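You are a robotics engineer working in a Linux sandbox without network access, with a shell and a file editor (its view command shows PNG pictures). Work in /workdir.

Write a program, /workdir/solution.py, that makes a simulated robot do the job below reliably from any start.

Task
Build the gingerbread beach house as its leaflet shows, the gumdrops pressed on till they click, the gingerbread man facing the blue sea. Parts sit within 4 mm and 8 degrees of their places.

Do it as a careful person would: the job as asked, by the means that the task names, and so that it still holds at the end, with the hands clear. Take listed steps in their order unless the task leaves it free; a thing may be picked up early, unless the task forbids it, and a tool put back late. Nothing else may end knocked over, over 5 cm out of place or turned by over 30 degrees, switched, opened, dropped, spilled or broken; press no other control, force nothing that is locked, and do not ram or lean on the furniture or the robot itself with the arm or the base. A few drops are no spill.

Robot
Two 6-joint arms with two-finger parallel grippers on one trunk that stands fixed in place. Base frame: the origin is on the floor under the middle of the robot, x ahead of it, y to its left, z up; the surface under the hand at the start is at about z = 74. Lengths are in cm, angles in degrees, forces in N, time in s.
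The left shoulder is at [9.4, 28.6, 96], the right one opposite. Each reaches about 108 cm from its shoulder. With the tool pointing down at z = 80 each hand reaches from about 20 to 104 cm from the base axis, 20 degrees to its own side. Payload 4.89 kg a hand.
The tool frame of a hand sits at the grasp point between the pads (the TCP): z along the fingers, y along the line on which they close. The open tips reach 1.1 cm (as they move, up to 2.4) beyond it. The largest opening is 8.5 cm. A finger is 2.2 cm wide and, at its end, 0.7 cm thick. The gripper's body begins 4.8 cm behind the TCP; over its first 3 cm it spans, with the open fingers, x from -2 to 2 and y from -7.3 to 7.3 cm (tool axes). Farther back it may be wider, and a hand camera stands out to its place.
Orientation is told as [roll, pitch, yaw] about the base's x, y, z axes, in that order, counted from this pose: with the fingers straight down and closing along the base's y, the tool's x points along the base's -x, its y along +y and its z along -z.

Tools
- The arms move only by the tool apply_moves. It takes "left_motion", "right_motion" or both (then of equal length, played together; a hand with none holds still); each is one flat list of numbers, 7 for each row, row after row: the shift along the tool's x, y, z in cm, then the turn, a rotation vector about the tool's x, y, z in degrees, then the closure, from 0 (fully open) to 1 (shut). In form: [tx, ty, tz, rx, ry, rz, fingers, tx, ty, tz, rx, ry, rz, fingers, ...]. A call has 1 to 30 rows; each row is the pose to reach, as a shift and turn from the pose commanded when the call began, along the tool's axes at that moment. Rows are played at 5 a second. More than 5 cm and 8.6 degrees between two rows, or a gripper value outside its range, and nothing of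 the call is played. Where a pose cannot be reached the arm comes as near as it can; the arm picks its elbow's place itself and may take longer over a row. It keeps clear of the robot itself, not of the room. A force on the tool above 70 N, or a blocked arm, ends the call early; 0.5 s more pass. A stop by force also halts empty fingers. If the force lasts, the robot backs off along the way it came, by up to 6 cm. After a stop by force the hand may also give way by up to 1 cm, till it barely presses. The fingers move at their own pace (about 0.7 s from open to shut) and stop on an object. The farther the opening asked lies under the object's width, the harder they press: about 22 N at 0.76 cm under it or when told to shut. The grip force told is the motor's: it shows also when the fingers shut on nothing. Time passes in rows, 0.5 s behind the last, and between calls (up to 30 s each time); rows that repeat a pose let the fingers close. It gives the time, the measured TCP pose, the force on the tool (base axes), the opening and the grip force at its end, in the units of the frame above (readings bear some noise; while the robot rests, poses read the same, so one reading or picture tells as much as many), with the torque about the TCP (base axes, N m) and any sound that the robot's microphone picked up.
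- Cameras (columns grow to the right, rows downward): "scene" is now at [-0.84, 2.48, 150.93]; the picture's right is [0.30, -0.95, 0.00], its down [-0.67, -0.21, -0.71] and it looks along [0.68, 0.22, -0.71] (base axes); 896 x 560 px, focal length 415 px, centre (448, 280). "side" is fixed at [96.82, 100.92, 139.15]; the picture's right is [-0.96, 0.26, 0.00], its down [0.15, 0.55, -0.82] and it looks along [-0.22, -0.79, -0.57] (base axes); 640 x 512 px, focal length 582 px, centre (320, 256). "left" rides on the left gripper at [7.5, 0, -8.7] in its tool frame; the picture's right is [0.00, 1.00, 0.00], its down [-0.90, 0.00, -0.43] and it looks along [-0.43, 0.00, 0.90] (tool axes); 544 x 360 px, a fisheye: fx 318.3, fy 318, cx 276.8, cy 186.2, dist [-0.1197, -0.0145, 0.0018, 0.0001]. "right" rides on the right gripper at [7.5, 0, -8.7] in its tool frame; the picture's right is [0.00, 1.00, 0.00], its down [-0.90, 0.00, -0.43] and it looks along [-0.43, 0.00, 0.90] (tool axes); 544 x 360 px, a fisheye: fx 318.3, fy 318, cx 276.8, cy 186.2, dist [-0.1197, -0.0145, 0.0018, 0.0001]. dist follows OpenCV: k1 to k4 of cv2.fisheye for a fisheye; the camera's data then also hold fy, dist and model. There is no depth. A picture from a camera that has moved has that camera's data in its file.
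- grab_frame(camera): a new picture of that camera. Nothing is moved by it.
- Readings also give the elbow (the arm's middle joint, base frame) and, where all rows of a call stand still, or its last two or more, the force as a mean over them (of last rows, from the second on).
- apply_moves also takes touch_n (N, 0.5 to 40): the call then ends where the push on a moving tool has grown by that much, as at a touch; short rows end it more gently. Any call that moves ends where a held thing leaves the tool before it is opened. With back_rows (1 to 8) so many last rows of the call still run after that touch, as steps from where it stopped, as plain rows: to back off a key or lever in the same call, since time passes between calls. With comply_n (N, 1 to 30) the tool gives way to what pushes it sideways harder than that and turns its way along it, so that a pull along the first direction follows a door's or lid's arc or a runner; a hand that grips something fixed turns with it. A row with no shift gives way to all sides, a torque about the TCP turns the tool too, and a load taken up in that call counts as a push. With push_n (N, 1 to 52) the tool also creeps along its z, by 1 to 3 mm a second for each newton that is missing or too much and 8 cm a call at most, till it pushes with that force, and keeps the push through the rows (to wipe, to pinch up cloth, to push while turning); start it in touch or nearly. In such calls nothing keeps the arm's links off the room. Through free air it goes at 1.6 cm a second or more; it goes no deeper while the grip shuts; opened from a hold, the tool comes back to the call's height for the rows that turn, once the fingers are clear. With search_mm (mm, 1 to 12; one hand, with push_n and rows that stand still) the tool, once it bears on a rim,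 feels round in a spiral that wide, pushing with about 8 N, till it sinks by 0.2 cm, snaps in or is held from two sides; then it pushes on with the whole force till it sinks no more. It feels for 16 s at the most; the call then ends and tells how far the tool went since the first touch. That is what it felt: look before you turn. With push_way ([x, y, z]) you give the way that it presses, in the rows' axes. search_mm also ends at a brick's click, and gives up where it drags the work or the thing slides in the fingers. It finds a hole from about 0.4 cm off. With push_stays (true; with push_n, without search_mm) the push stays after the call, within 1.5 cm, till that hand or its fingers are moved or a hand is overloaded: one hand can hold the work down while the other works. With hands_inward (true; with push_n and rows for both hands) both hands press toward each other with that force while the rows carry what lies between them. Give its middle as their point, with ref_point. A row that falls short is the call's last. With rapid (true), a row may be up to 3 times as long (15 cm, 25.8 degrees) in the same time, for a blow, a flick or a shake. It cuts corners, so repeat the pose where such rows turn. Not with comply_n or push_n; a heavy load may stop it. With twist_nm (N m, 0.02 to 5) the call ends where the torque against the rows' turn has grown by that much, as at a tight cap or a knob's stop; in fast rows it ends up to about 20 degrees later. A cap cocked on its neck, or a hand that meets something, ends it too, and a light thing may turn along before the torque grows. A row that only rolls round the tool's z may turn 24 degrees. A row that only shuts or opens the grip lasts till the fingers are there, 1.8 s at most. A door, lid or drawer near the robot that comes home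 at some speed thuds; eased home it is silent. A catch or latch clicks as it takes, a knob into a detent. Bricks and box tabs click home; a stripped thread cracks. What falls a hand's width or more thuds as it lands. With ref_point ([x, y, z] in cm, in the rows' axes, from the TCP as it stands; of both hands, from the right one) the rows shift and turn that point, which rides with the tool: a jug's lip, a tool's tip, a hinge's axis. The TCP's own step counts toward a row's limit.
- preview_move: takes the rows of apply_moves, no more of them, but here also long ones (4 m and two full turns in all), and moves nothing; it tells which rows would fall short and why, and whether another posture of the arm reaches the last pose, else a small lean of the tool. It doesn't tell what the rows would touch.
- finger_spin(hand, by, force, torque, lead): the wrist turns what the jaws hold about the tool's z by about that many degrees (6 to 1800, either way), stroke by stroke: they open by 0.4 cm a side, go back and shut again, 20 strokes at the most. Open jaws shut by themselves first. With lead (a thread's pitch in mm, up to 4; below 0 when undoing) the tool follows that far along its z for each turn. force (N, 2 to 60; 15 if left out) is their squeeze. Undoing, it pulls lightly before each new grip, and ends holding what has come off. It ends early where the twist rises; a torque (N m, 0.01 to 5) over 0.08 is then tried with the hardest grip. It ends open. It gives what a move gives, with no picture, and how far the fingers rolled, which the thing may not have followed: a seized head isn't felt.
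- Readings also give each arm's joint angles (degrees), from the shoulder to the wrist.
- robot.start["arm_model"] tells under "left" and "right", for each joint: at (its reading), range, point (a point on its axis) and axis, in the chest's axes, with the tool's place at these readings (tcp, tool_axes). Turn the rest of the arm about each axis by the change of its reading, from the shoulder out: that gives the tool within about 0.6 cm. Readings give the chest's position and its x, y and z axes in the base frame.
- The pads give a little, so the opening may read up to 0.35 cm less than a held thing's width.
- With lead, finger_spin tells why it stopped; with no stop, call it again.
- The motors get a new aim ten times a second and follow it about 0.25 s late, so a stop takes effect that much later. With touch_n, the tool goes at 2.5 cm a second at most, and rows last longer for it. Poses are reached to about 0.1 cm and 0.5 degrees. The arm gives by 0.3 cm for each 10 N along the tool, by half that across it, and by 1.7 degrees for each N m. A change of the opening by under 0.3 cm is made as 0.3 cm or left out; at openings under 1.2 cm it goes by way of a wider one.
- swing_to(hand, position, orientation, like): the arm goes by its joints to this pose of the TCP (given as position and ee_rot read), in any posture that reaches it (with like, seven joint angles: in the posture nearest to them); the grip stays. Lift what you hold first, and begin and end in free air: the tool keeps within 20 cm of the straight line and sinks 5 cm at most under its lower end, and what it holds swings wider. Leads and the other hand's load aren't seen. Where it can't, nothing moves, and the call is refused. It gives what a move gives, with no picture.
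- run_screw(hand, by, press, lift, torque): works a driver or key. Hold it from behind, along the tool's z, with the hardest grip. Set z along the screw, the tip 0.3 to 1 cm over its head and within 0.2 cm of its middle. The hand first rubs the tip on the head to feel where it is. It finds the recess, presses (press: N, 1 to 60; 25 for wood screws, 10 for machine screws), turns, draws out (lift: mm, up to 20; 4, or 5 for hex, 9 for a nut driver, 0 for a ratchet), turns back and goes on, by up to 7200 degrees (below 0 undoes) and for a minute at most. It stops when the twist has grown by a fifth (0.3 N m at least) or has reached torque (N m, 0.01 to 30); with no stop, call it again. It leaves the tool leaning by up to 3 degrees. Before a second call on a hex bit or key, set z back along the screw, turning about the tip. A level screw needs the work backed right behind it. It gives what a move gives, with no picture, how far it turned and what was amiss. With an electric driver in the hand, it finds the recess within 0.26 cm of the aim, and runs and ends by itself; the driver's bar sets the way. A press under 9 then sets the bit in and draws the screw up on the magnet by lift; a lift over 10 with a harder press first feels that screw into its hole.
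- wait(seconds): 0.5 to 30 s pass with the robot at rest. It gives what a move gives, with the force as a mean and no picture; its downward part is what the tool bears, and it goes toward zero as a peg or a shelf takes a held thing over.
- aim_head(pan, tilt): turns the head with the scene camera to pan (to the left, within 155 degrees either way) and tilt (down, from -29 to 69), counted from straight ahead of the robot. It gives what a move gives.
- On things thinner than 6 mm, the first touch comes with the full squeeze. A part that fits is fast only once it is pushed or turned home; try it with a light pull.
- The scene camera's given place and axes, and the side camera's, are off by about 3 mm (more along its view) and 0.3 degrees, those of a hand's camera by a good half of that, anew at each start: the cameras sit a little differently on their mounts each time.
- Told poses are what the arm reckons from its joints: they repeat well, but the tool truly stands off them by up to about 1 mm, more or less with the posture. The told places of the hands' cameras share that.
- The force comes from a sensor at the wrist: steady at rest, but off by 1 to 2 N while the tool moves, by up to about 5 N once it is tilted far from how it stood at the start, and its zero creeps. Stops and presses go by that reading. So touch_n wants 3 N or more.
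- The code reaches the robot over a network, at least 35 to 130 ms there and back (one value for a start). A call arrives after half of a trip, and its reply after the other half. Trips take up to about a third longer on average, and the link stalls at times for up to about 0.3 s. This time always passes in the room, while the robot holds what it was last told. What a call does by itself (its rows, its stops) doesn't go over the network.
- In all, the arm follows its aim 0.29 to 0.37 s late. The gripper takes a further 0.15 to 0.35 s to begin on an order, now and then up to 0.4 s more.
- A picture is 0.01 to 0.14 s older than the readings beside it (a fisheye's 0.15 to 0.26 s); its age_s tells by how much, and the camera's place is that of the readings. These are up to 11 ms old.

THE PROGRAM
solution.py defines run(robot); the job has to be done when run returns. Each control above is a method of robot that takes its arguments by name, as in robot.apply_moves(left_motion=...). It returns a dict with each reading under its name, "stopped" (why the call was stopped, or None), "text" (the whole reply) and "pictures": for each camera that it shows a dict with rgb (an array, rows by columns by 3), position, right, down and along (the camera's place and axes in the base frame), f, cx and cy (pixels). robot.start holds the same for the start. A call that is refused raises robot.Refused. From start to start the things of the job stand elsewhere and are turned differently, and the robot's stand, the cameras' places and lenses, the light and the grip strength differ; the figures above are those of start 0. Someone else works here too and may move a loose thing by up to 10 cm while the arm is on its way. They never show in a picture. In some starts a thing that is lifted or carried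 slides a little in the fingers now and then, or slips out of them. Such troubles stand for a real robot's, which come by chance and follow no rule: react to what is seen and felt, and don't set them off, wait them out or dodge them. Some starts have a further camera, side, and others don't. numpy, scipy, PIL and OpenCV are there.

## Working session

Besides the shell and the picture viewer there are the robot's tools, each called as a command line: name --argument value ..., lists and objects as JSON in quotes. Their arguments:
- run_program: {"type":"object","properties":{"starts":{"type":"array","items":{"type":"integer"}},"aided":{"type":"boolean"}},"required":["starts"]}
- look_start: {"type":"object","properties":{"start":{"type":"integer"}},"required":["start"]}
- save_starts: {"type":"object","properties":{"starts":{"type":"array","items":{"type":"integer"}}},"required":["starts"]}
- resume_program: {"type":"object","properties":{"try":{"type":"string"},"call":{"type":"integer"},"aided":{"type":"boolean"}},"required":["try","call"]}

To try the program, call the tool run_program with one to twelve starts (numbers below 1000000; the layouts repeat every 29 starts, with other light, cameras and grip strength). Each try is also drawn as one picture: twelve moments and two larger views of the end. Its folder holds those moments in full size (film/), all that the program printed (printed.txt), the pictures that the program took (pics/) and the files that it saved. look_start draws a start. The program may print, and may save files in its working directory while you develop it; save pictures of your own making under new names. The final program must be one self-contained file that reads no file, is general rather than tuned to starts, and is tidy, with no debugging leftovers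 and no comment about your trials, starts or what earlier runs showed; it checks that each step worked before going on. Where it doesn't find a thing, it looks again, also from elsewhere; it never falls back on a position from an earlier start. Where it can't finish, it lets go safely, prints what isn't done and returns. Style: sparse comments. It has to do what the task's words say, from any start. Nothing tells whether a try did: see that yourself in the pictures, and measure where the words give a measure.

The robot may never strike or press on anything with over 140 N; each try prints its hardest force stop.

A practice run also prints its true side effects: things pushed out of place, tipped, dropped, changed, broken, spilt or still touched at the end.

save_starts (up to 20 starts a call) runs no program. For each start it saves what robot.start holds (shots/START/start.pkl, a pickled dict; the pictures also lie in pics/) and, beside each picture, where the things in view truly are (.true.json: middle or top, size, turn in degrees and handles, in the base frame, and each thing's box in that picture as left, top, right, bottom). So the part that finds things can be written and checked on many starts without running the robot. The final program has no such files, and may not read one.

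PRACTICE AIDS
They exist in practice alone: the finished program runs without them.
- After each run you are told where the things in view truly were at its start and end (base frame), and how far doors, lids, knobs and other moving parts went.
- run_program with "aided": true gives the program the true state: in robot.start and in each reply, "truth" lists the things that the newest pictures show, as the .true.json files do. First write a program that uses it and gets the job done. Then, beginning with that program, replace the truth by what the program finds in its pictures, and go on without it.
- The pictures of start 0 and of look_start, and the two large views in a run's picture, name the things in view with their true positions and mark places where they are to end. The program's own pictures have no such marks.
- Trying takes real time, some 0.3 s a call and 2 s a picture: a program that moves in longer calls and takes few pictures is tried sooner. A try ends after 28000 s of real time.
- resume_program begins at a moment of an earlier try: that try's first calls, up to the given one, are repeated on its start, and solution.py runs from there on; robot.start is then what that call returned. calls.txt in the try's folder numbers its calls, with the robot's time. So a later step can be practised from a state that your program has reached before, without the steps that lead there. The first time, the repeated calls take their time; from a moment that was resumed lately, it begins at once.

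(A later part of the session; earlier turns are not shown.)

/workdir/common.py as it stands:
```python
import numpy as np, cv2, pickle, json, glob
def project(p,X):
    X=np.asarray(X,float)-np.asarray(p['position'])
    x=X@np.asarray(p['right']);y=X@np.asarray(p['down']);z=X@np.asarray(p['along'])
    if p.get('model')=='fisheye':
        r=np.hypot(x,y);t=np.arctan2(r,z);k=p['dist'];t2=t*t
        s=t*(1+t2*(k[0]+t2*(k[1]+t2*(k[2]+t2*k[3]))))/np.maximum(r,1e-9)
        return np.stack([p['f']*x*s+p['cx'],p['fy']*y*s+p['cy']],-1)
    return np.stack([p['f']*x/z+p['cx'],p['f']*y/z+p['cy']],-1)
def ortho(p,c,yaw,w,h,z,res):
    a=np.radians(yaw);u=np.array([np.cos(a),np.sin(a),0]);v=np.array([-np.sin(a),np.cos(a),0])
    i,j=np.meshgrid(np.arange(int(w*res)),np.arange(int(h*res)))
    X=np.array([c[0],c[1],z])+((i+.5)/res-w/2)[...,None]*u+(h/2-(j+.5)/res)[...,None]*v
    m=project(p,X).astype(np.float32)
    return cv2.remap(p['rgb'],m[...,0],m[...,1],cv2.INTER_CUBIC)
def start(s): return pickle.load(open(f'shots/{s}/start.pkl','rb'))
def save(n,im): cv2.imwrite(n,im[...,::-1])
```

```bash
cd /workdir; cut -c1-170 runs/004_start3/log.txt; python3 - <<'E'
from common import *
P=pickle.load(open('runs/004_start3/P.pkl','rb'))
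for p,_,mp,mR in P[:14]: print(np.round(mR.T@(p['position']-mp),2),np.round(mR.T@p['along'],4),np.round(mR.T@p['right'],4),p['age_s'])
up=lambda i,f=1.7:cv2.resize(P[i][0]['rgb'][::-1,::-1],None,fx=f,fy=f,interpolation=cv2.INTER_CUBIC)
def sheet(n,ids,f=1.7,c=2): save(n,np.vstack([np.hstack([up(i,f) for i in ids[k:k+c]]) for k in range(0,len(ids),c)]))
sheet('v/a.png',[13,14,15,16,17,18])
sheet('v/b.png',[19,20,23,24,26,28])
sheet('v/c.png',[30,31,34,36,39,40])
E
```

```text
go [ 45. -35. 110.] -> [ 44.92 -35.   109.92] [ 0.2 -0.1  0. ] None [0.0, 0.4, -0.3] [-0.07, 0.01, 0.0] 8.53 0.0 2.3
go [ 62.  25. 100.] -> [ 61.93  24.97 100.01] [ 0.1 -0.1  0.1] None [-0.5, 0.1, 0.1] [-0.02, -0.08, 0.0] 8.53 0.0 4.7
go [85.66 19.34 92.  ] -> [85.65 19.35 91.99] [ 0.1 -0.1  0.1] None [-0.2, 0.1, 0.0] [-0.01, -0.03, 0.0] 8.53 0.0 7.0
go [91.31 22.17 85.  ] -> [91.34 22.21 84.97] [ 0.1 -0.1  0.1] None [-0.4, 0.1, 0.1] [-0.02, -0.06, 0.0] 8.53 0.0 8.8
go [83.54 14.39 85.  ] -> [83.54 14.42 85.  ] [ 0.1 -0.1  0.1] None [0.3, 0.2, 0.0] [-0.03, 0.05, 0.0] 8.53 0.0 10.6
go [85.66 19.34 90.  ] -> [85.62 19.34 90.  ] [ 0.1 -0.2 -0.1] None [-0.7, 0.1, 0.0] [0.0, -0.1, -0.02] 8.53 0.1 13.0
go [85.66 19.34 90.  ] -> [85.63 19.34 89.99] [ 0.2 -0.1  0. ] None [-0.4, 0.2, -0.3] [-0.04, -0.08, -0.01] 8.53 0.0 15.4
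go [84.24 20.76 88.  ] -> [84.23 20.79 88.02] [ 0.2  0.1 -0.1] None [-0.2, -0.2, 0.1] [0.05, -0.05, 0.0] 8.53 0.1 17.8
go [85.66 19.34 90.  ] -> [85.64 19.36 90.  ] [0.1 0.1 0. ] None [0.0, -0.3, 0.9] [0.04, 0.03, 0.01] 8.53 0.2 21.4
go [85.66 19.34 90.  ] -> [85.66 19.36 90.05] [ 0.1 -0.2 -0.1] None [-0.3, 0.4, 0.0] [-0.05, -0.06, 0.0] 8.53 0.1 25.1
go [85.66 19.34 90.  ] -> [85.66 19.36 90.05] [-0.1 -0.2  0.1] None [-0.3, 0.2, -0.3] [-0.04, -0.05, 0.0] 8.53 0.1 27.5
go [84.24 20.76 88.  ] -> [84.27 20.74 88.02] [-0.2 -0.1  0.3] None [0.2, -0.2, 0.2] [0.05, 0.01, 0.01] 8.53 0.1 29.9
go [84.24 20.76 88.  ] -> [84.22 20.77 88.02] [-0.2 -0.1  0.1] None [-0.4, -0.2, -0.2] [0.04, -0.06, 0.01] 8.53 0.0 33.3
go [89.9  23.59 88.  ] -> [89.62 23.59 87.99] [-0.4 -0.6 -0.7] None [-0.5, 0.1, -0.4] [-0.02, -0.07, -0.01] 8.53 0.1 35.9
go [82.83 22.17 82.  ] -> [82.53 22.26 81.89] [-0.4 -0.3 -0.6] None [0.4, -0.6, 0.8] [0.16, 0.07, 0.0] 8.53 0.0 38.2
go [88.49  2.37 84.  ] -> [87.9   2.35 84.14] [-0.4 -0.6 -0.7] None [0.1, -1.0, 1.2] [0.22, 0.06, 0.02] 8.53 0.1 40.5
go [95.56  9.44 84.  ] -> [95.04  9.33 84.13] [-0.4 -0.6 -0.7] None [-0.2, -0.8, 1.4] [0.21, 0.01, 0.04] 8.53 0.0 42.3
go [102.63  16.51  84.  ] -> [102.22  16.38  84.18] [-0.4 -0.6 -0.7] None [-0.2, -0.8, 1.2] [0.19, 0.02, 0.04] 8.53 0.0 44.1
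go [105.46  13.69  93.  ] -> [104.9   13.52  93.19] [-0.4 -0.5 -0.6] None [0.3, -1.1, 1.5] [0.25, 0.11, 0.02] 8.53 0.1 45.9
go [98.38  6.62 93.  ] -> [97.75  6.58 93.19] [-0.5 -0.6 -0.6] None [0.8, -1.0, 2.0] [0.3, 0.22, -0.01] 8.53 0.0 47.7
go [91.31 -0.46 93.  ] -> [90.61 -0.4  93.22] [-0.5 -0.6 -0.6] None [1.0, -1.1, 1.9] [0.29, 0.24, -0.01] 8.53 0.0 49.6
go [80. 25. 95.] -> [79.66 25.23 94.87] [-0.8 -0.8 -0.8] None [-0.2, -0.4, 0.1] [0.07, -0.06, 0.01] 8.53 0.0 51.8
go [85.66 58.94 90.  ] -> [85.88 59.09 89.61] [-0.4 -0.3 -0.8] None [-0.1, -1.0, 1.3] [0.22, 0.02, 0.04] 8.53 0.0 54.5
go [85.66 58.94 78.  ] -> [85.92 58.93 77.63] [-0.4 -0.6 -0.9] None [0.3, -0.9, 1.7] [0.27, 0.15, 0.03] 8.53 0.1 56.3
go [91.31 53.28 88.  ] -> [91.44 53.29 87.74] [-0.6 -0.4 -0.9] None [0.0, 0.3, -0.1] [-0.03, -0.01, -0.01] 8.53 0.1 58.8
go [94.14 47.63 90.  ] -> [94.15 47.59 89.84] [-0.6 -0.4 -0.8] None [-0.1, 0.0, 0.5] [0.03, 0.0, -0.02] 8.53 0.1 60.4
go [89.19 41.26 86.  ] -> [89.15 41.29 85.82] [-0.7 -0.4 -0.7] None [1.7, -1.0, 1.5] [0.07, 0.27, 0.11] 8.53 0.1 63.6
go [84.24 43.38 80.  ] -> [84.32 43.44 79.74] [-0.4 -0.5 -0.7] None [1.0, -1.0, 1.0] [0.02, 0.15, 0.12] 8.53 0.0 65.2
go [82.12 44.09 90.  ] -> [82.05 44.27 89.69] [-0.4 -0.6 -0.9] None [0.1, -0.2, -0.1] [0.04, 0.01, -0.02] 8.53 0.1 68.8
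go [87.07 44.8  80.  ] -> [87.12 44.74 79.74] [-0.3 -0.7 -0.9] None [-0.4, 0.2, -0.4] [-0.03, -0.06, 0.0] 8.53 0.1 70.6
go [80.71 38.44 80.  ] -> [80.69 38.53 79.82] [-0.5 -0.5 -0.8] None [0.4, -0.1, 0.4] [0.0, 0.07, -0.02] 8.53 0.1 72.2
go [80.71 38.44 80.  ] -> [80.68 38.54 79.72] [-0.6 -0.6 -0.8] None [0.3, -0.8, 1.3] [0.19, 0.08, 0.02] 8.53 0.0 74.3
go [94.14 36.31 95.  ] -> [93.93 36.32 94.91] [-0.4 -0.5 -0.9] None [0.6, -0.9, 1.0] [0.09, 0.13, 0.06] 8.53 0.1 76.9
go [103.33  35.61  88.  ] -> [103.23  35.44  87.98] [-0.4 -0.4 -0.8] None [0.2, -0.8, 0.8] [0.12, 0.06, 0.05] 8.53 0.0 78.7
go [105.46  33.49  86.  ] -> [105.29  33.24  86.05] [-0.6 -0.5 -0.7] None [0.2, -1.0, 1.5] [0.17, 0.1, 0.05] 8.53 0.0 80.3
go [80. 25. 97.] -> [79.66 25.23 96.86] [-0.5 -0.6 -0.6] None [-0.2, 0.3, -0.3] [-0.04, -0.04, 0.0] 8.53 0.1 82.9
go [53.13 23.59 90.  ] -> [52.79 24.12 89.63] [-0.4 -0.3 -0.7] None [0.0, -1.2, 1.2] [0.24, 0.06, 0.05] 8.53 0.0 85.5
go [51.01 22.88 78.  ] -> [50.75 23.33 77.66] [-0.3 -0.7 -0.7] None [0.4, -1.2, 2.2] [0.31, 0.17, 0.05] 8.53 0.1 87.3
go [51.01 22.88 90.  ] -> [50.68 23.53 89.65] [-0.6 -0.7 -0.6] None [-0.1, 0.1, -0.3] [-0.01, -0.02, -0.01] 8.53 0.0 89.8
go [57.37 13.69 86.  ] -> [56.88 14.17 85.74] [-0.6 -0.4 -1. ] None [-0.2, -0.4, 1.1] [0.11, -0.01, 0.03] 8.53 0.1 91.6
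go [67.27 12.27 96.  ] -> [66.71 12.71 95.83] [-0.6 -0.4 -1. ] None [-0.3, -0.3, -0.1] [0.02, -0.05, 0.0] 8.53 0.1 93.6
go [67.27 12.27 96.  ] -> [66.71 12.73 95.86] [-0.7 -0.6 -0.8] None [-0.3, 0.0, 0.1] [0.0, -0.05, 0.0] 8.53 0.0 97.2
go [67.27 12.27 96.  ] -> [66.69 12.62 95.84] [-0.6 -0.5 10.4] None [-0.3, 0.0, -0.3] [0.01, -0.05, 0.0] 8.53 0.0 99.7
go [65.15 14.39 88.  ] -> [66.59 12.53 95.49] [ -9.5 -22.8  25. ] None [-0.3, 0.2, 0.2] [-0.02, -0.04, 0.0] 8.53 0.0 100.7
[ 7.51  0.03 -8.75] [-4.335e-01 -9.000e-04  9.013e-01] [2.0000e-04 1.0001e+00 1.0000e-03] 0.159
[ 7.5   0.03 -8.77] [-4.332e-01 -8.000e-04  9.013e-01] [4.e-04 1.e+00 9.e-04] 0.186
[ 7.49  0.01 -8.72] [-0.4335 -0.0011  0.9011] [5.0e-04 1.0e+00 1.4e-03] 0.157
[ 7.49  0.   -8.74] [-0.4314 -0.0023  0.9022] [8.0e-04 1.0e+00 2.8e-03] 0.166
[ 7.47 -0.03 -8.76] [-0.4296 -0.0026  0.903 ] [-4.0e-04  1.0e+00  2.6e-03] 0.176
[ 7.49 -0.06 -8.75] [-4.273e-01 -4.000e-04  9.040e-01] [5.e-04 1.e+00 6.e-04] 0.162
[ 7.45  0.02 -8.73] [-0.432  -0.0022  0.9018] [0.0017 1.     0.0032] 0.186
[ 7.52  0.04 -8.76] [-0.4329  0.0011  0.9016] [-2.0e-04  1.0e+00 -1.3e-03] 0.177
[ 7.54  0.04 -8.74] [-0.4315  0.0027  0.9022] [ 0.0011  1.     -0.0026] 0.163
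[ 7.55 -0.03 -8.76] [-0.4297  0.0019  0.903 ] [-3.0e-04  1.0e+00 -2.2e-03] 0.182
[ 7.51  0.02 -8.77] [-0.4321  0.0015  0.9017] [-3.0e-04  1.0e+00 -1.8e-03] 0.172
[ 7.49  0.03 -8.73] [-0.4328 -0.0016  0.9015] [-5.0e-04  1.0e+00  1.5e-03] 0.159
[ 7.47  0.02 -8.73] [-4.331e-01 -9.000e-04  9.013e-01] [8.0e-04 1.0e+00 1.4e-03] 0.172
[ 7.44  0.01 -8.73] [-4.330e-01  1.000e-04  9.014e-01] [1.1e-03 1.0e+00 5.0e-04] 0.157
```

View /workdir/v/a.png

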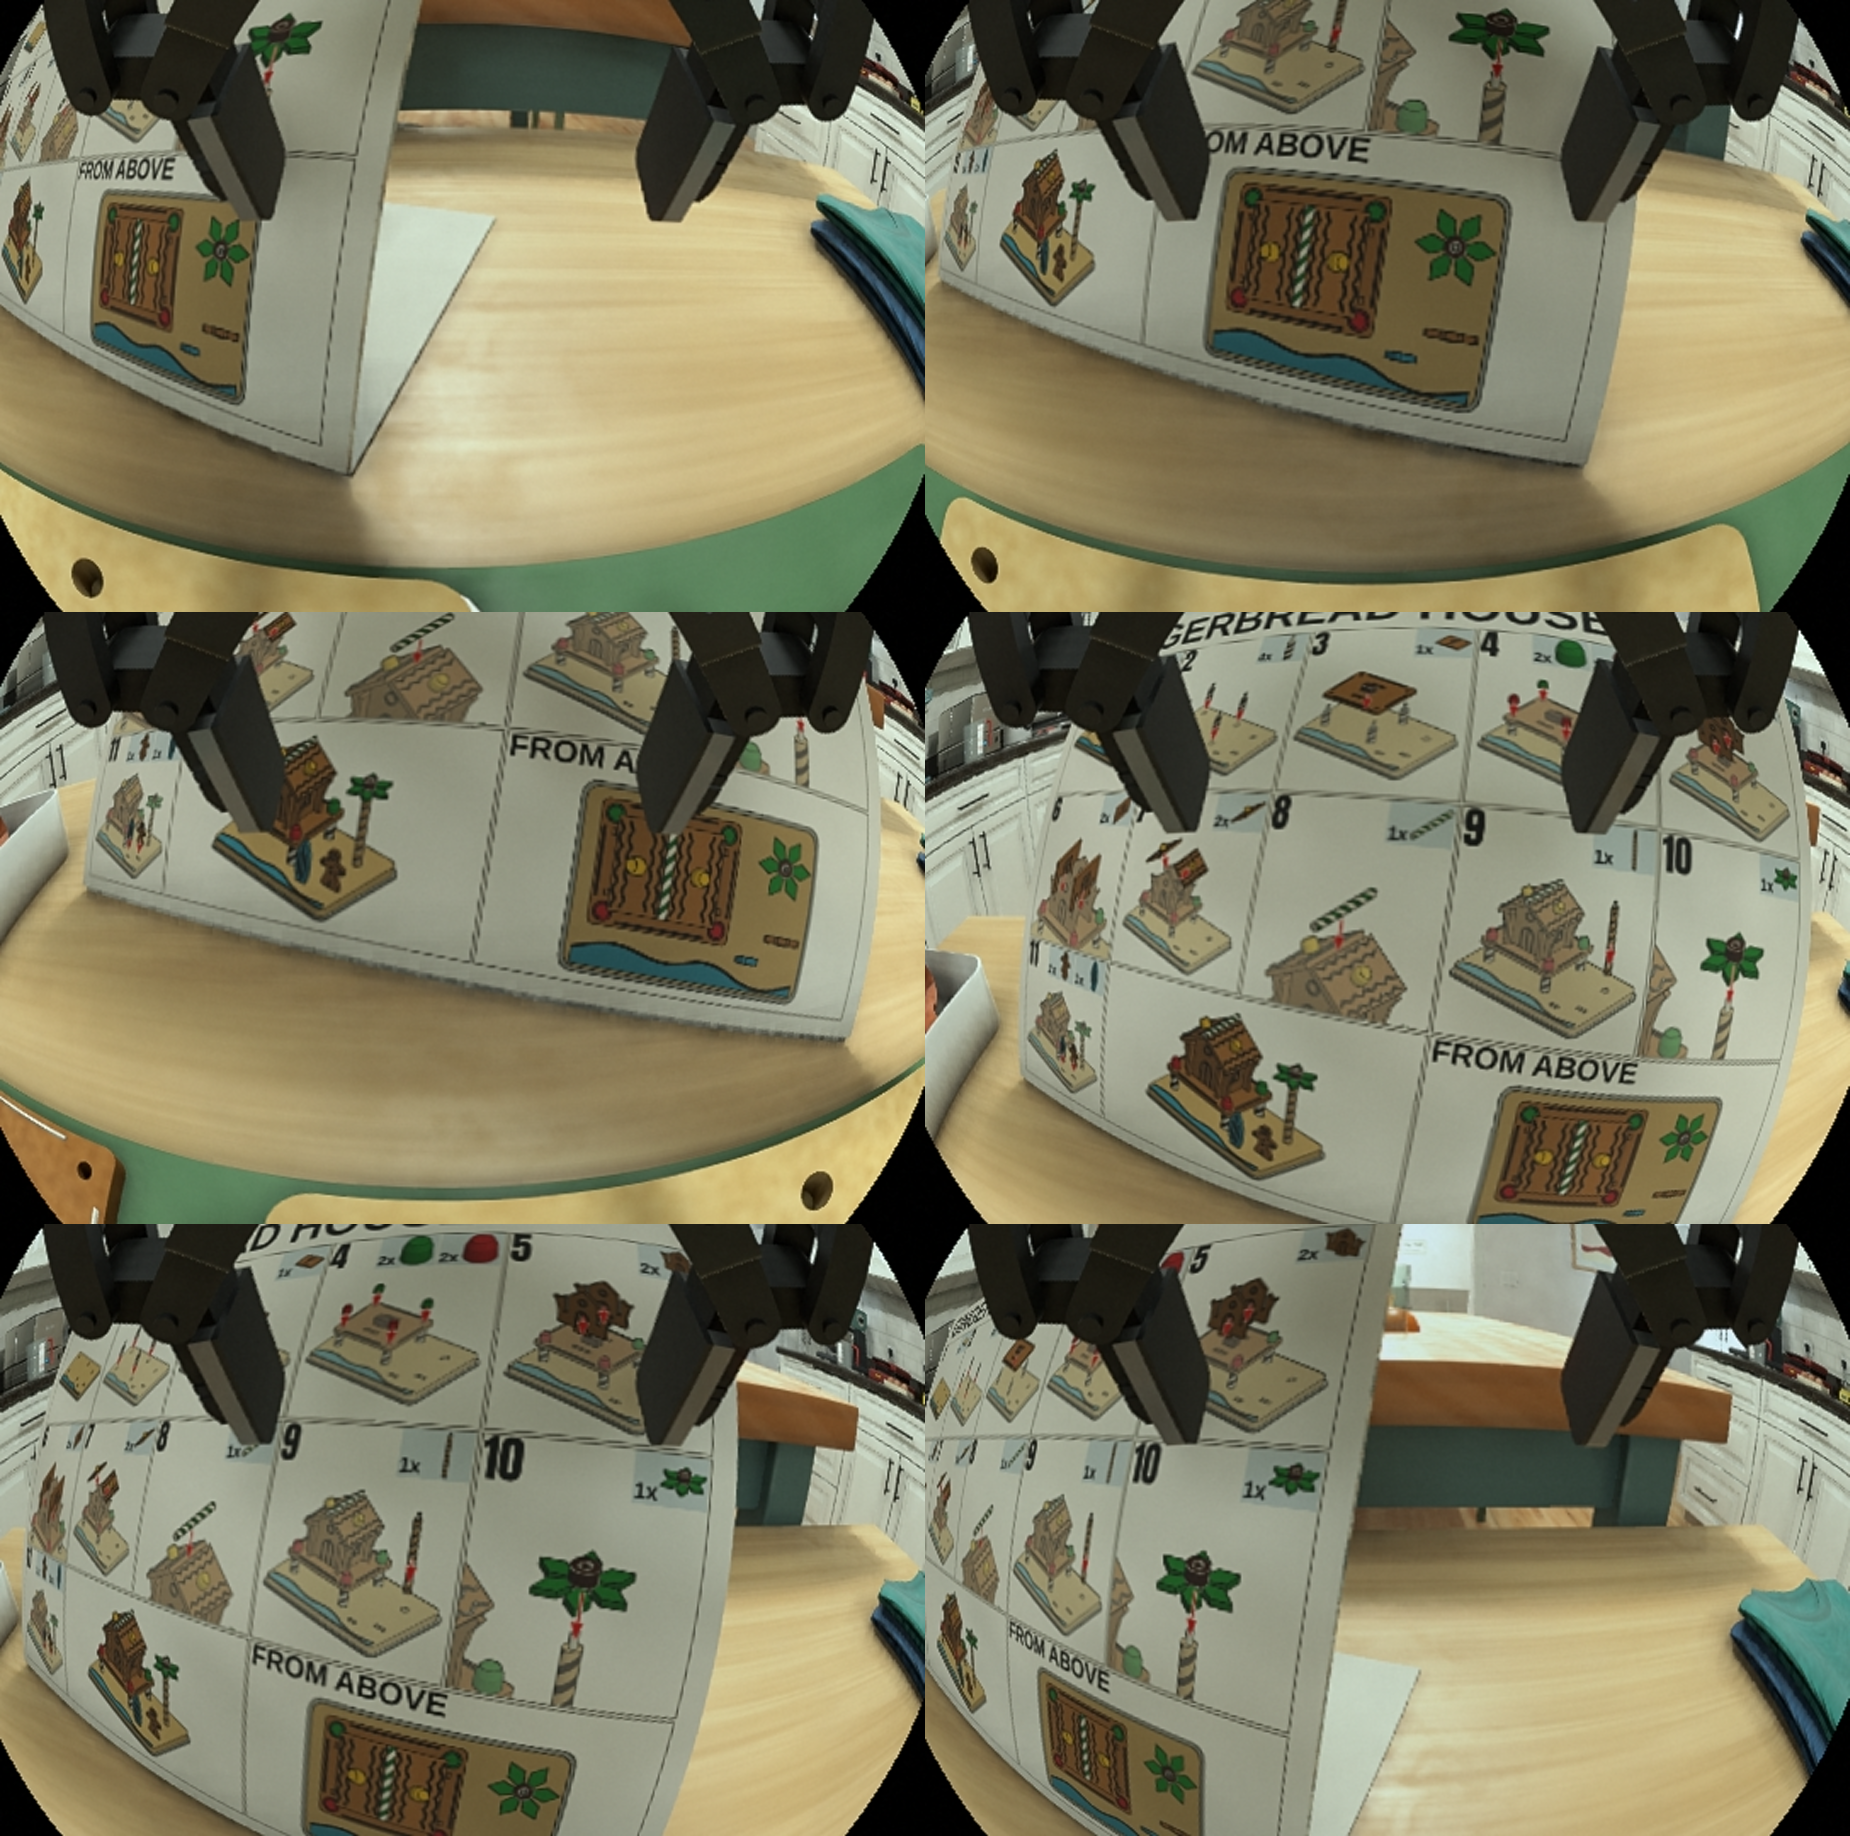

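View /workdir/v/b.png

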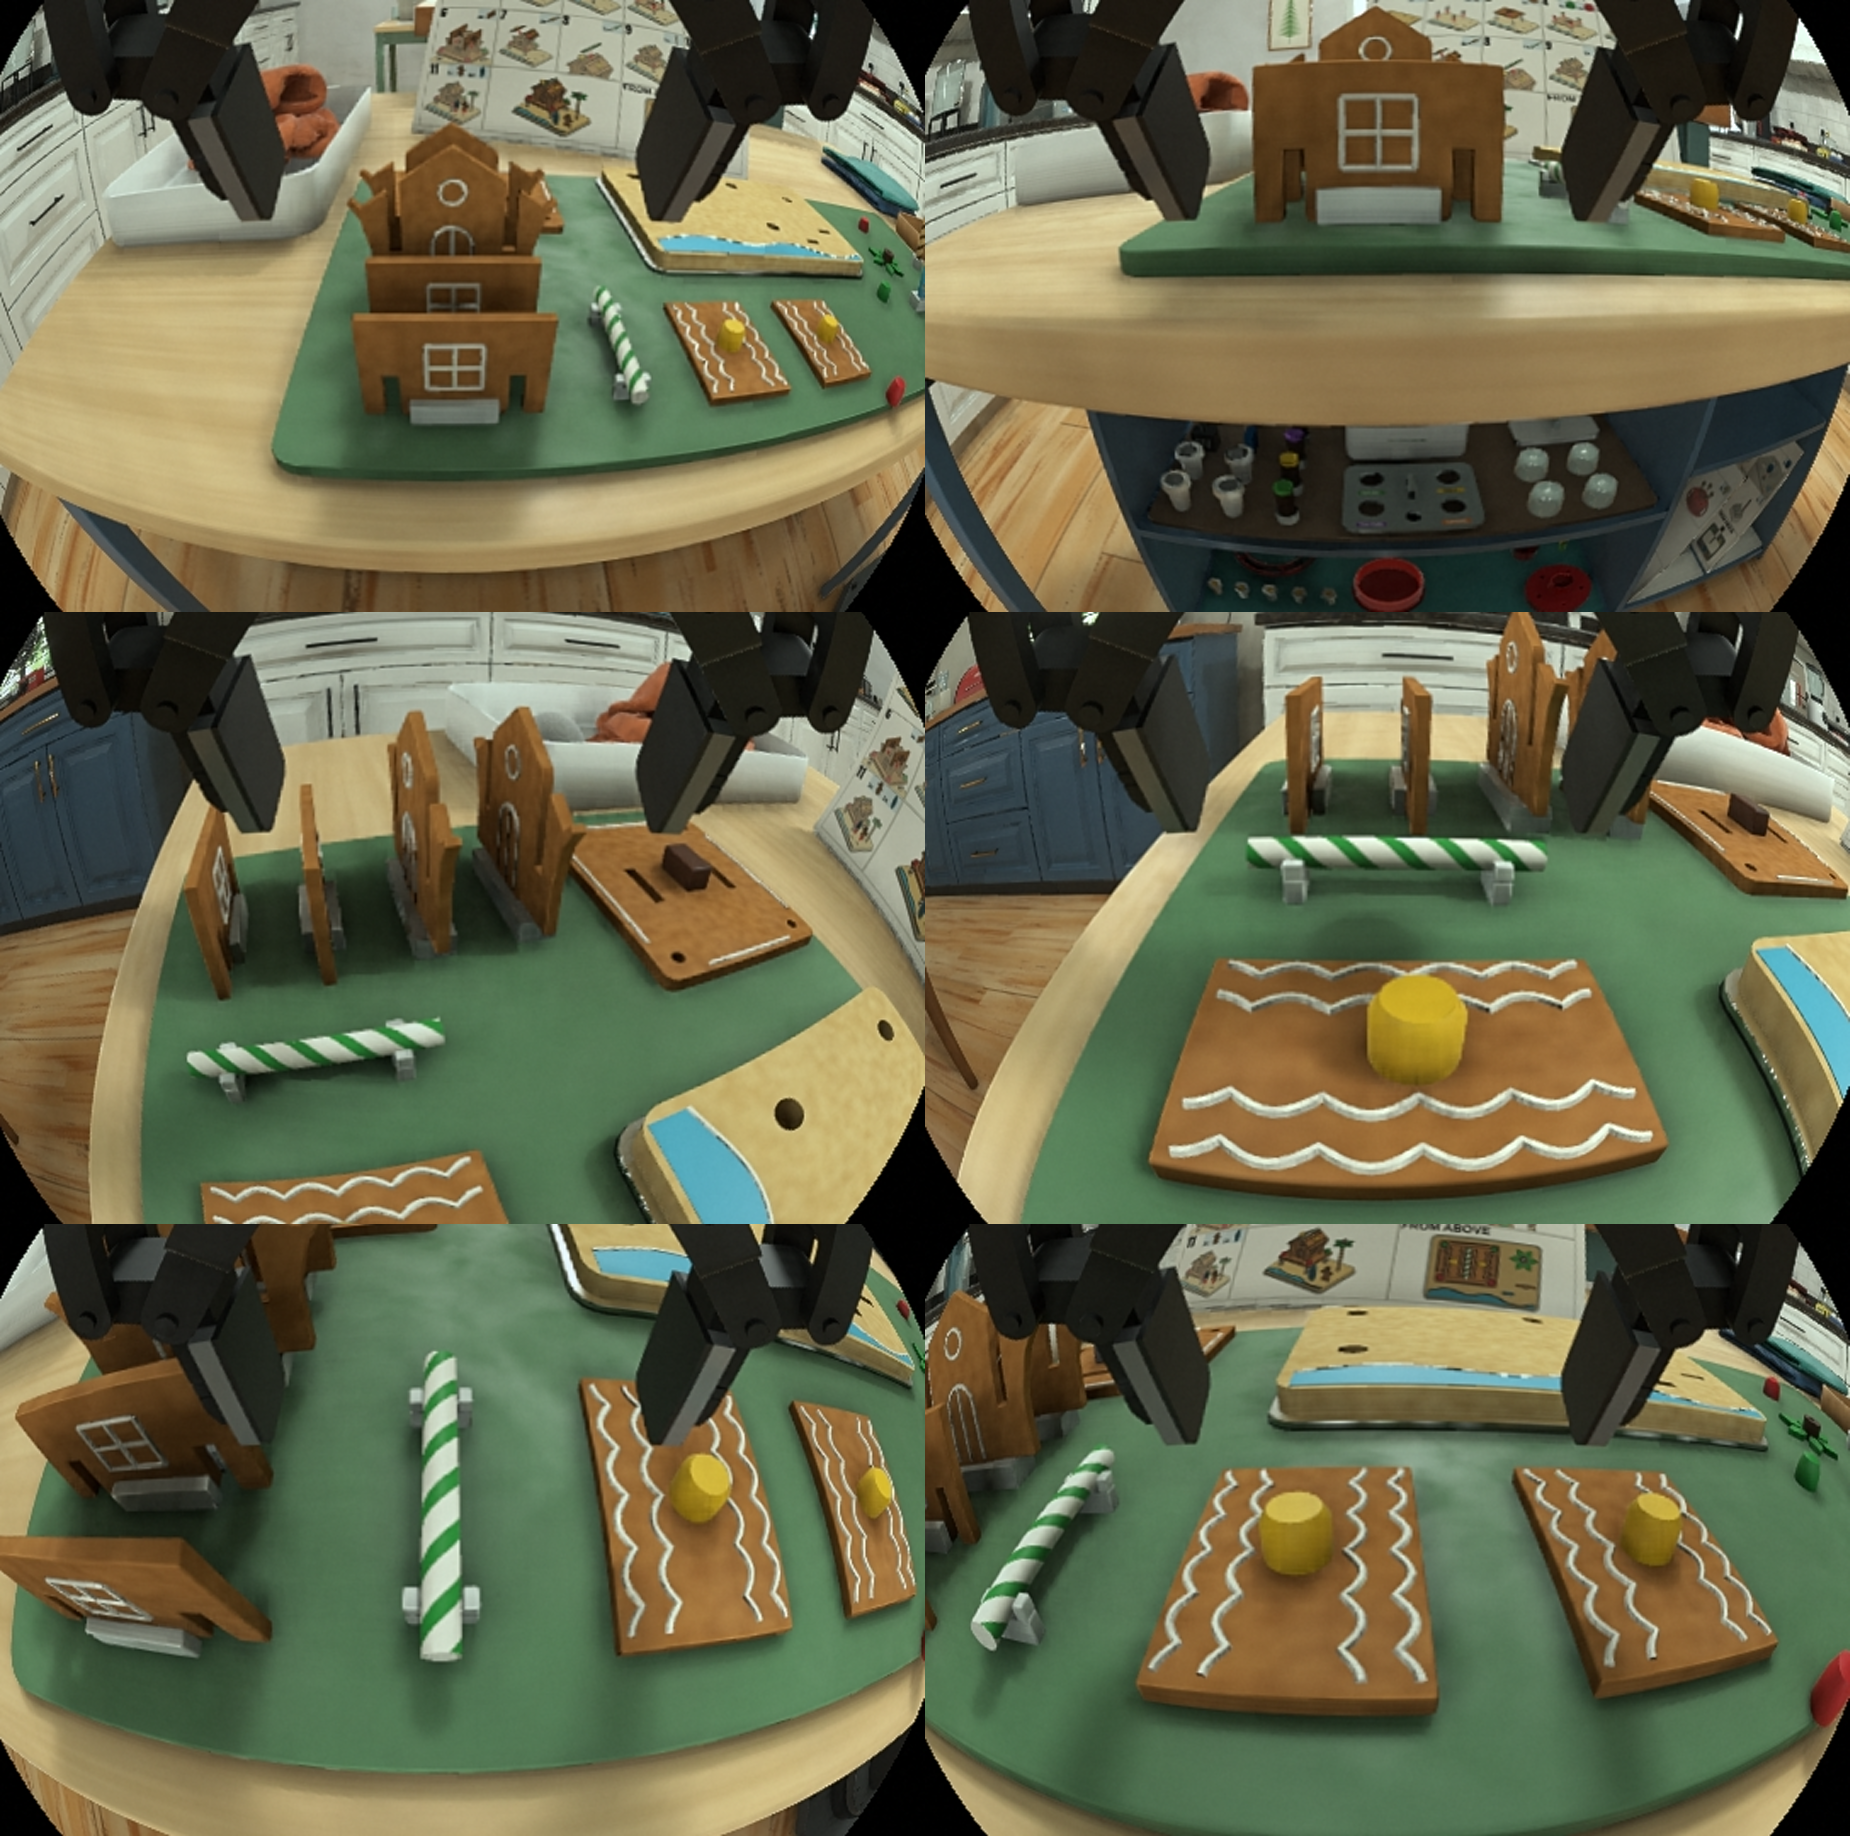

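View /workdir/v/c.png

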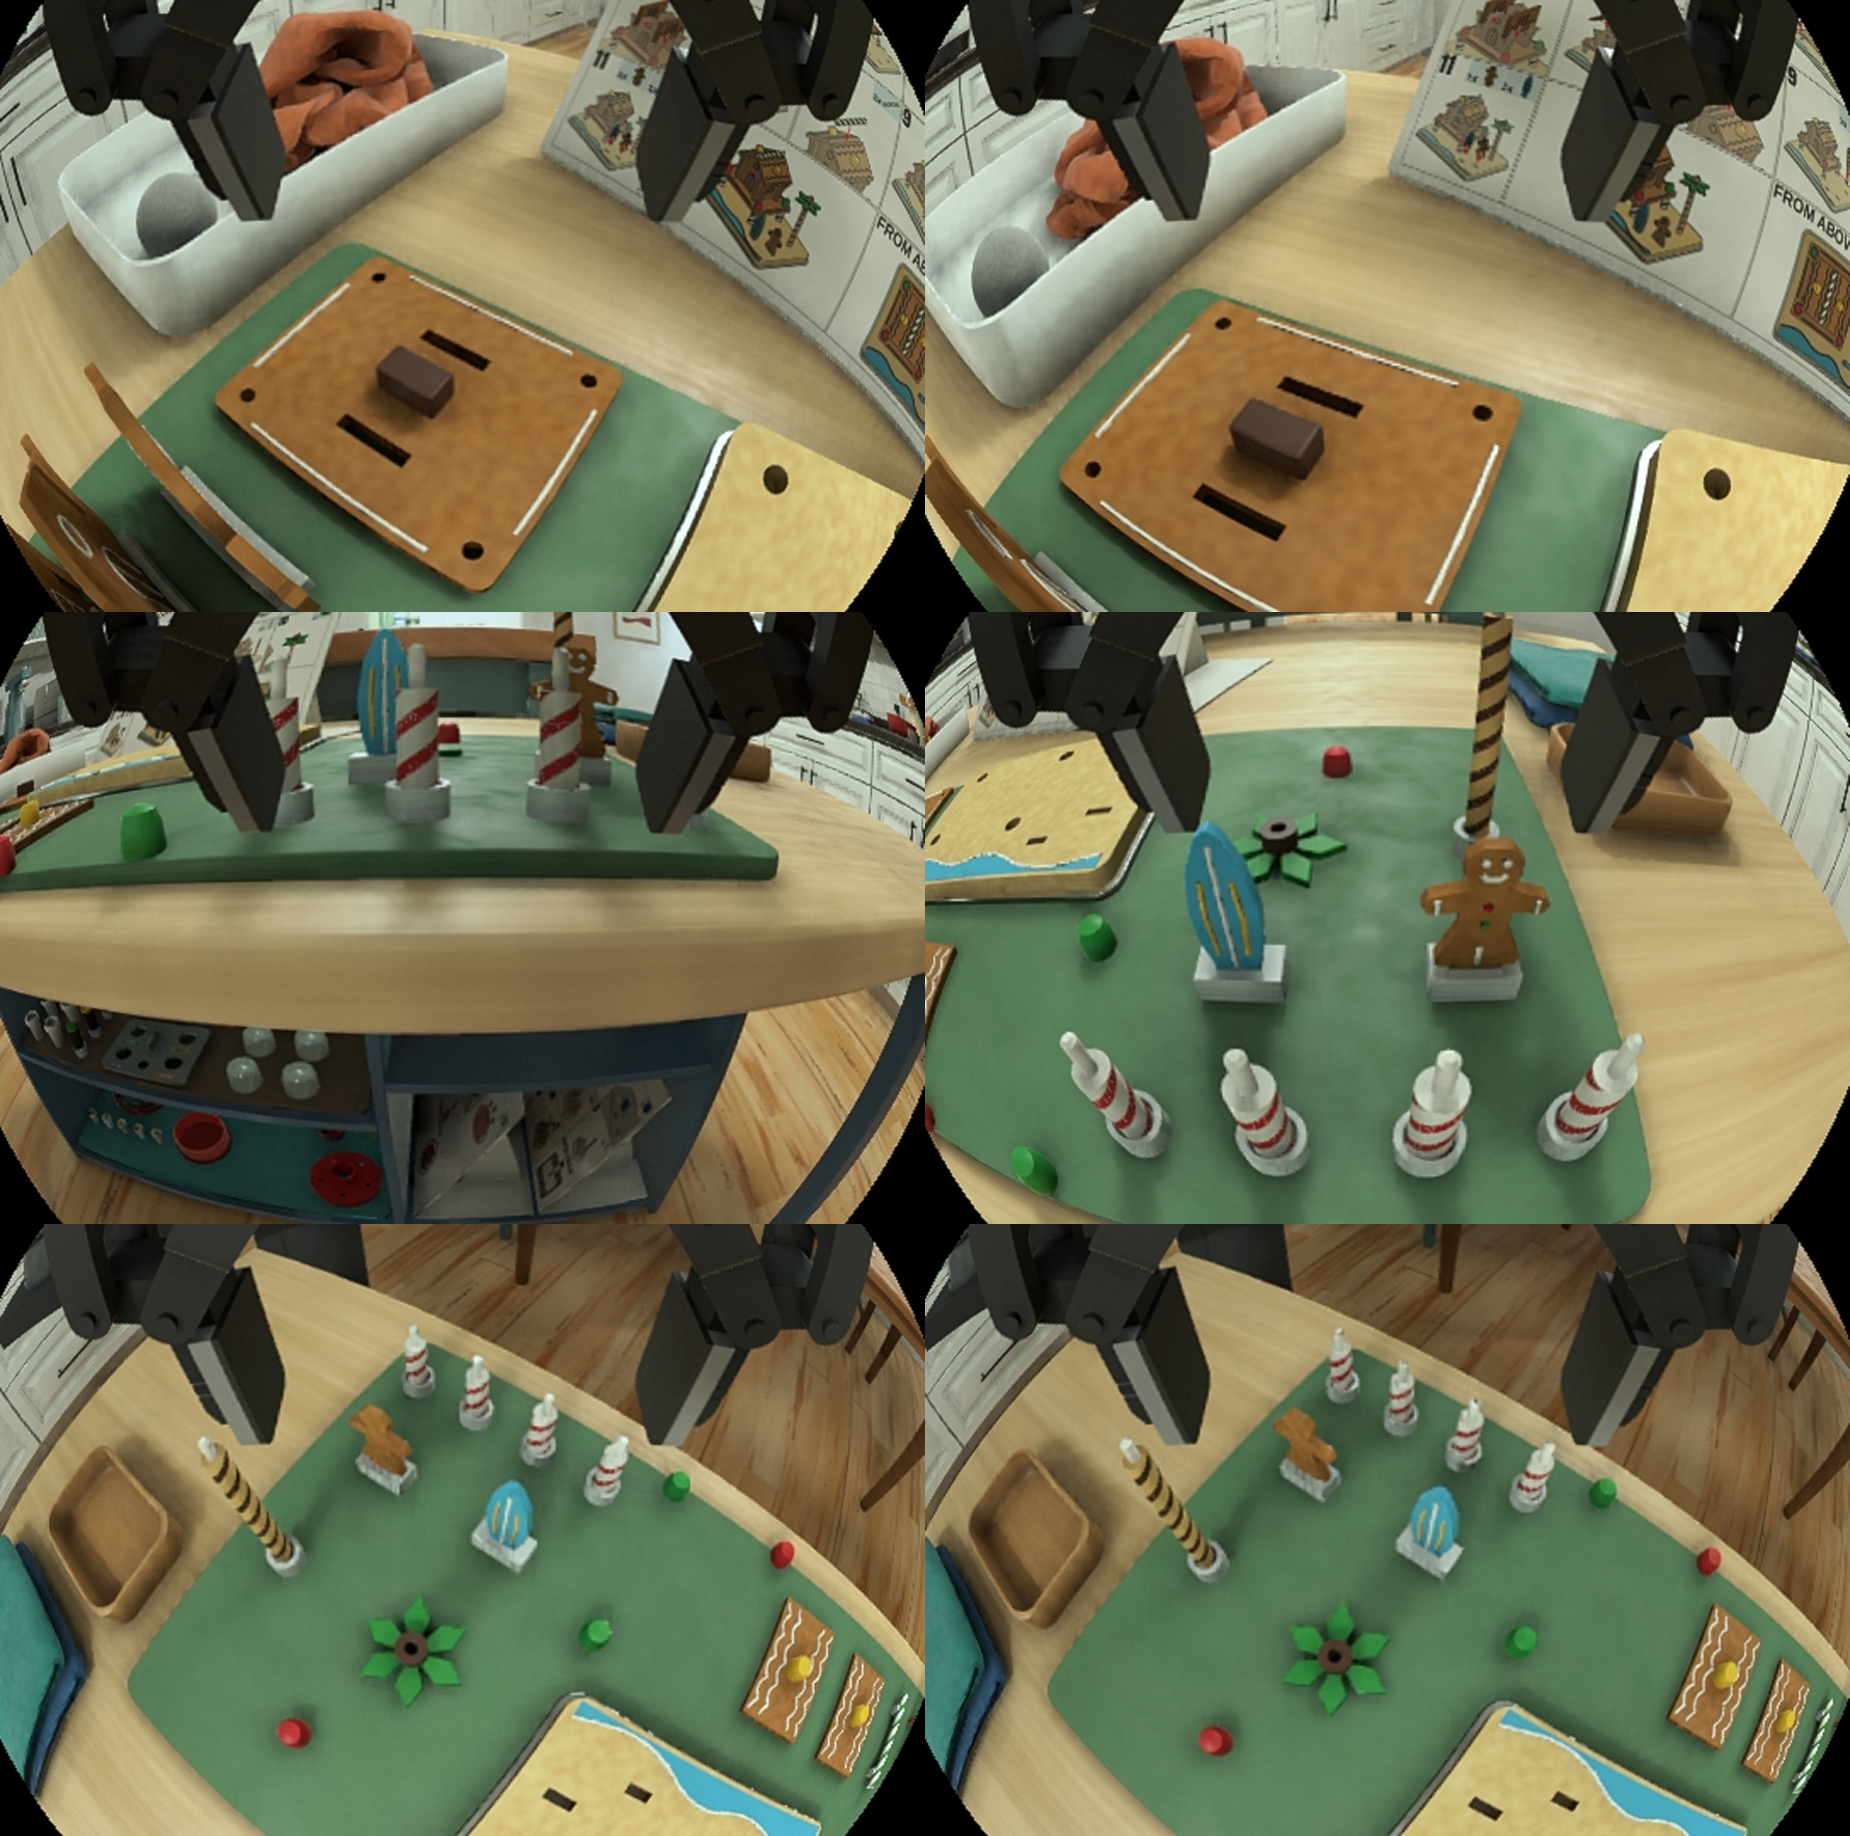

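```bash
cd /workdir; cat >> common.py <<'E'
from scipy.spatial.transform import Rotation as Rot
R0=np.diag([-1.,1,-1])
def rot(v): return Rot.from_rotvec(np.asarray(v,float),degrees=True).as_matrix()
def rotvec(R): return Rot.from_matrix(R).as_rotvec(degrees=True)
def rz(a): return rot([0,0,a])
def tool(yaw,tilt=0): return rz(yaw)@rot([0,-tilt,0])@R0
def kit(u,v,z):
    k=np.sqrt(.5);return np.array([80-k*u+k*v,25-k*u-k*v,z])
def unkit(X):
    k=np.sqrt(.5);X=np.asarray(X,float);return np.stack([-k*(X[...,0]-80)-k*(X[...,1]-25),k*(X[...,0]-80)-k*(X[...,1]-25),X[...,2]],-1)
def camR(p):
    M=np.stack([p['right'],p['down'],p['along']],1);U,_,V=np.linalg.svd(M);return U@V
def plane(p,o,a,b,w,h,res):
    i,j=np.meshgrid(np.arange(int(w*res)),np.arange(int(h*res)))
    X=np.asarray(o,float)+((i+.5)/res-w/2)[...,None]*np.asarray(a)+(h/2-(j+.5)/res)[...,None]*np.asarray(b)
    m=project(p,X).astype(np.float32)
    return cv2.remap(np.ascontiguousarray(p['rgb']),m[...,0],m[...,1],cv2.INTER_CUBIC)
def grid(im,w,h,res,step=1.0):
    im=im.copy();o=im.copy()
    for x in np.arange(-np.floor(w/2/step)*step,w/2,step):
        c=int(round((x+w/2)*res));cv2.line(o,(c,0),(c,im.shape[0]),(0,255,255),1);cv2.putText(im,f'{x:g}',(c+2,12),0,.4,(255,0,255),1)
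    for y in np.arange(-np.floor(h/2/step)*step,h/2,step):
        c=int(round((h/2-y)*res));cv2.line(o,(0,c),(im.shape[1],c),(0,255,255),1);cv2.putText(im,f'{y:g}',(2,c-2),0,.4,(255,0,255),1)
    return cv2.addWeighted(im,.7,o,.3,0)
E
cat > a1.py <<'E'
from common import *
from scipy.optimize import least_squares
P=pickle.load(open('runs/004_start3/P.pkl','rb'))
C=[(0,8,92,-45,0),(-6,10,85,-45,0),(5,10,85,-45,0),(0,8,90,0,0),(0,8,90,45,0),(0,6,88,90,0),(0,8,90,0,15),(0,8,90,-90,0),(0,8,90,-135,0),(0,6,88,-180,0),(0,6,88,-100,15)]
for (u,v,z,y,t),(p,_,mp,mR) in zip(C,P):
    R=tool(y,t);c=kit(u,v,z)
    print(np.round(R.T@(p['position']-c),2),np.round(rotvec((R@rot([0,-25.5,0])@np.array([[0,-1,0],[1,0,0],[0,0,1]])).T@camR(p)),2), np.round(mp-c,2),np.round(rotvec(mR@R.T),2))
im=ortho(P[0][0],kit(-1,8,0),-135,30,22,76.9,40)
save('v/a.png',grid(im,30,22,40))
E
python3 a1.py
```

```text
[ 7.52 -0.   -8.74] [-0.18  0.08 -0.08] [-0.01  0.01 -0.01] [ 0.07 -0.07  0.1 ]
[ 7.5   0.05 -8.74] [-0.17  0.09 -0.09] [ 0.03  0.04 -0.03] [ 0.07 -0.07  0.1 ]
[ 7.5   0.   -8.72] [-0.19  0.07 -0.11] [0.   0.03 0.  ] [ 0.07 -0.07  0.1 ]
[ 7.56 -0.   -8.71] [-0.25 -0.08  0.02] [-0.04 -0.    0.  ] [ 0.1 -0.2 -0.1]
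[ 7.52 -0.03 -8.72] [-0.14 -0.06 -0.  ] [-0.03 -0.   -0.01] [ 0.21 -0.07  0.  ]
[ 7.49 -0.05 -8.74] [-0.    0.03  0.09] [-0.01  0.03  0.02] [ 0.2  0.1 -0.1]
[ 7.45  0.02 -8.75] [ 0.   -0.03 -0.13] [-0.02  0.02  0.  ] [0.1  0.1  0.03]
[ 7.52  0.02 -8.82] [-0.05  0.2   0.22] [0.   0.02 0.05] [ 0.1 -0.2 -0.1]
[ 7.54 -0.01 -8.8 ] [0.04 0.38 0.  ] [0.   0.02 0.05] [-0.07 -0.21  0.1 ]
[ 7.56 -0.08 -8.79] [ 0.15  0.42 -0.11] [ 0.03 -0.02  0.02] [-0.2 -0.1  0.3]
[ 7.54 -0.03 -8.76] [-0.3   0.24  0.03] [-0.02  0.01  0.02] [-0.21 -0.06  0.13]
```

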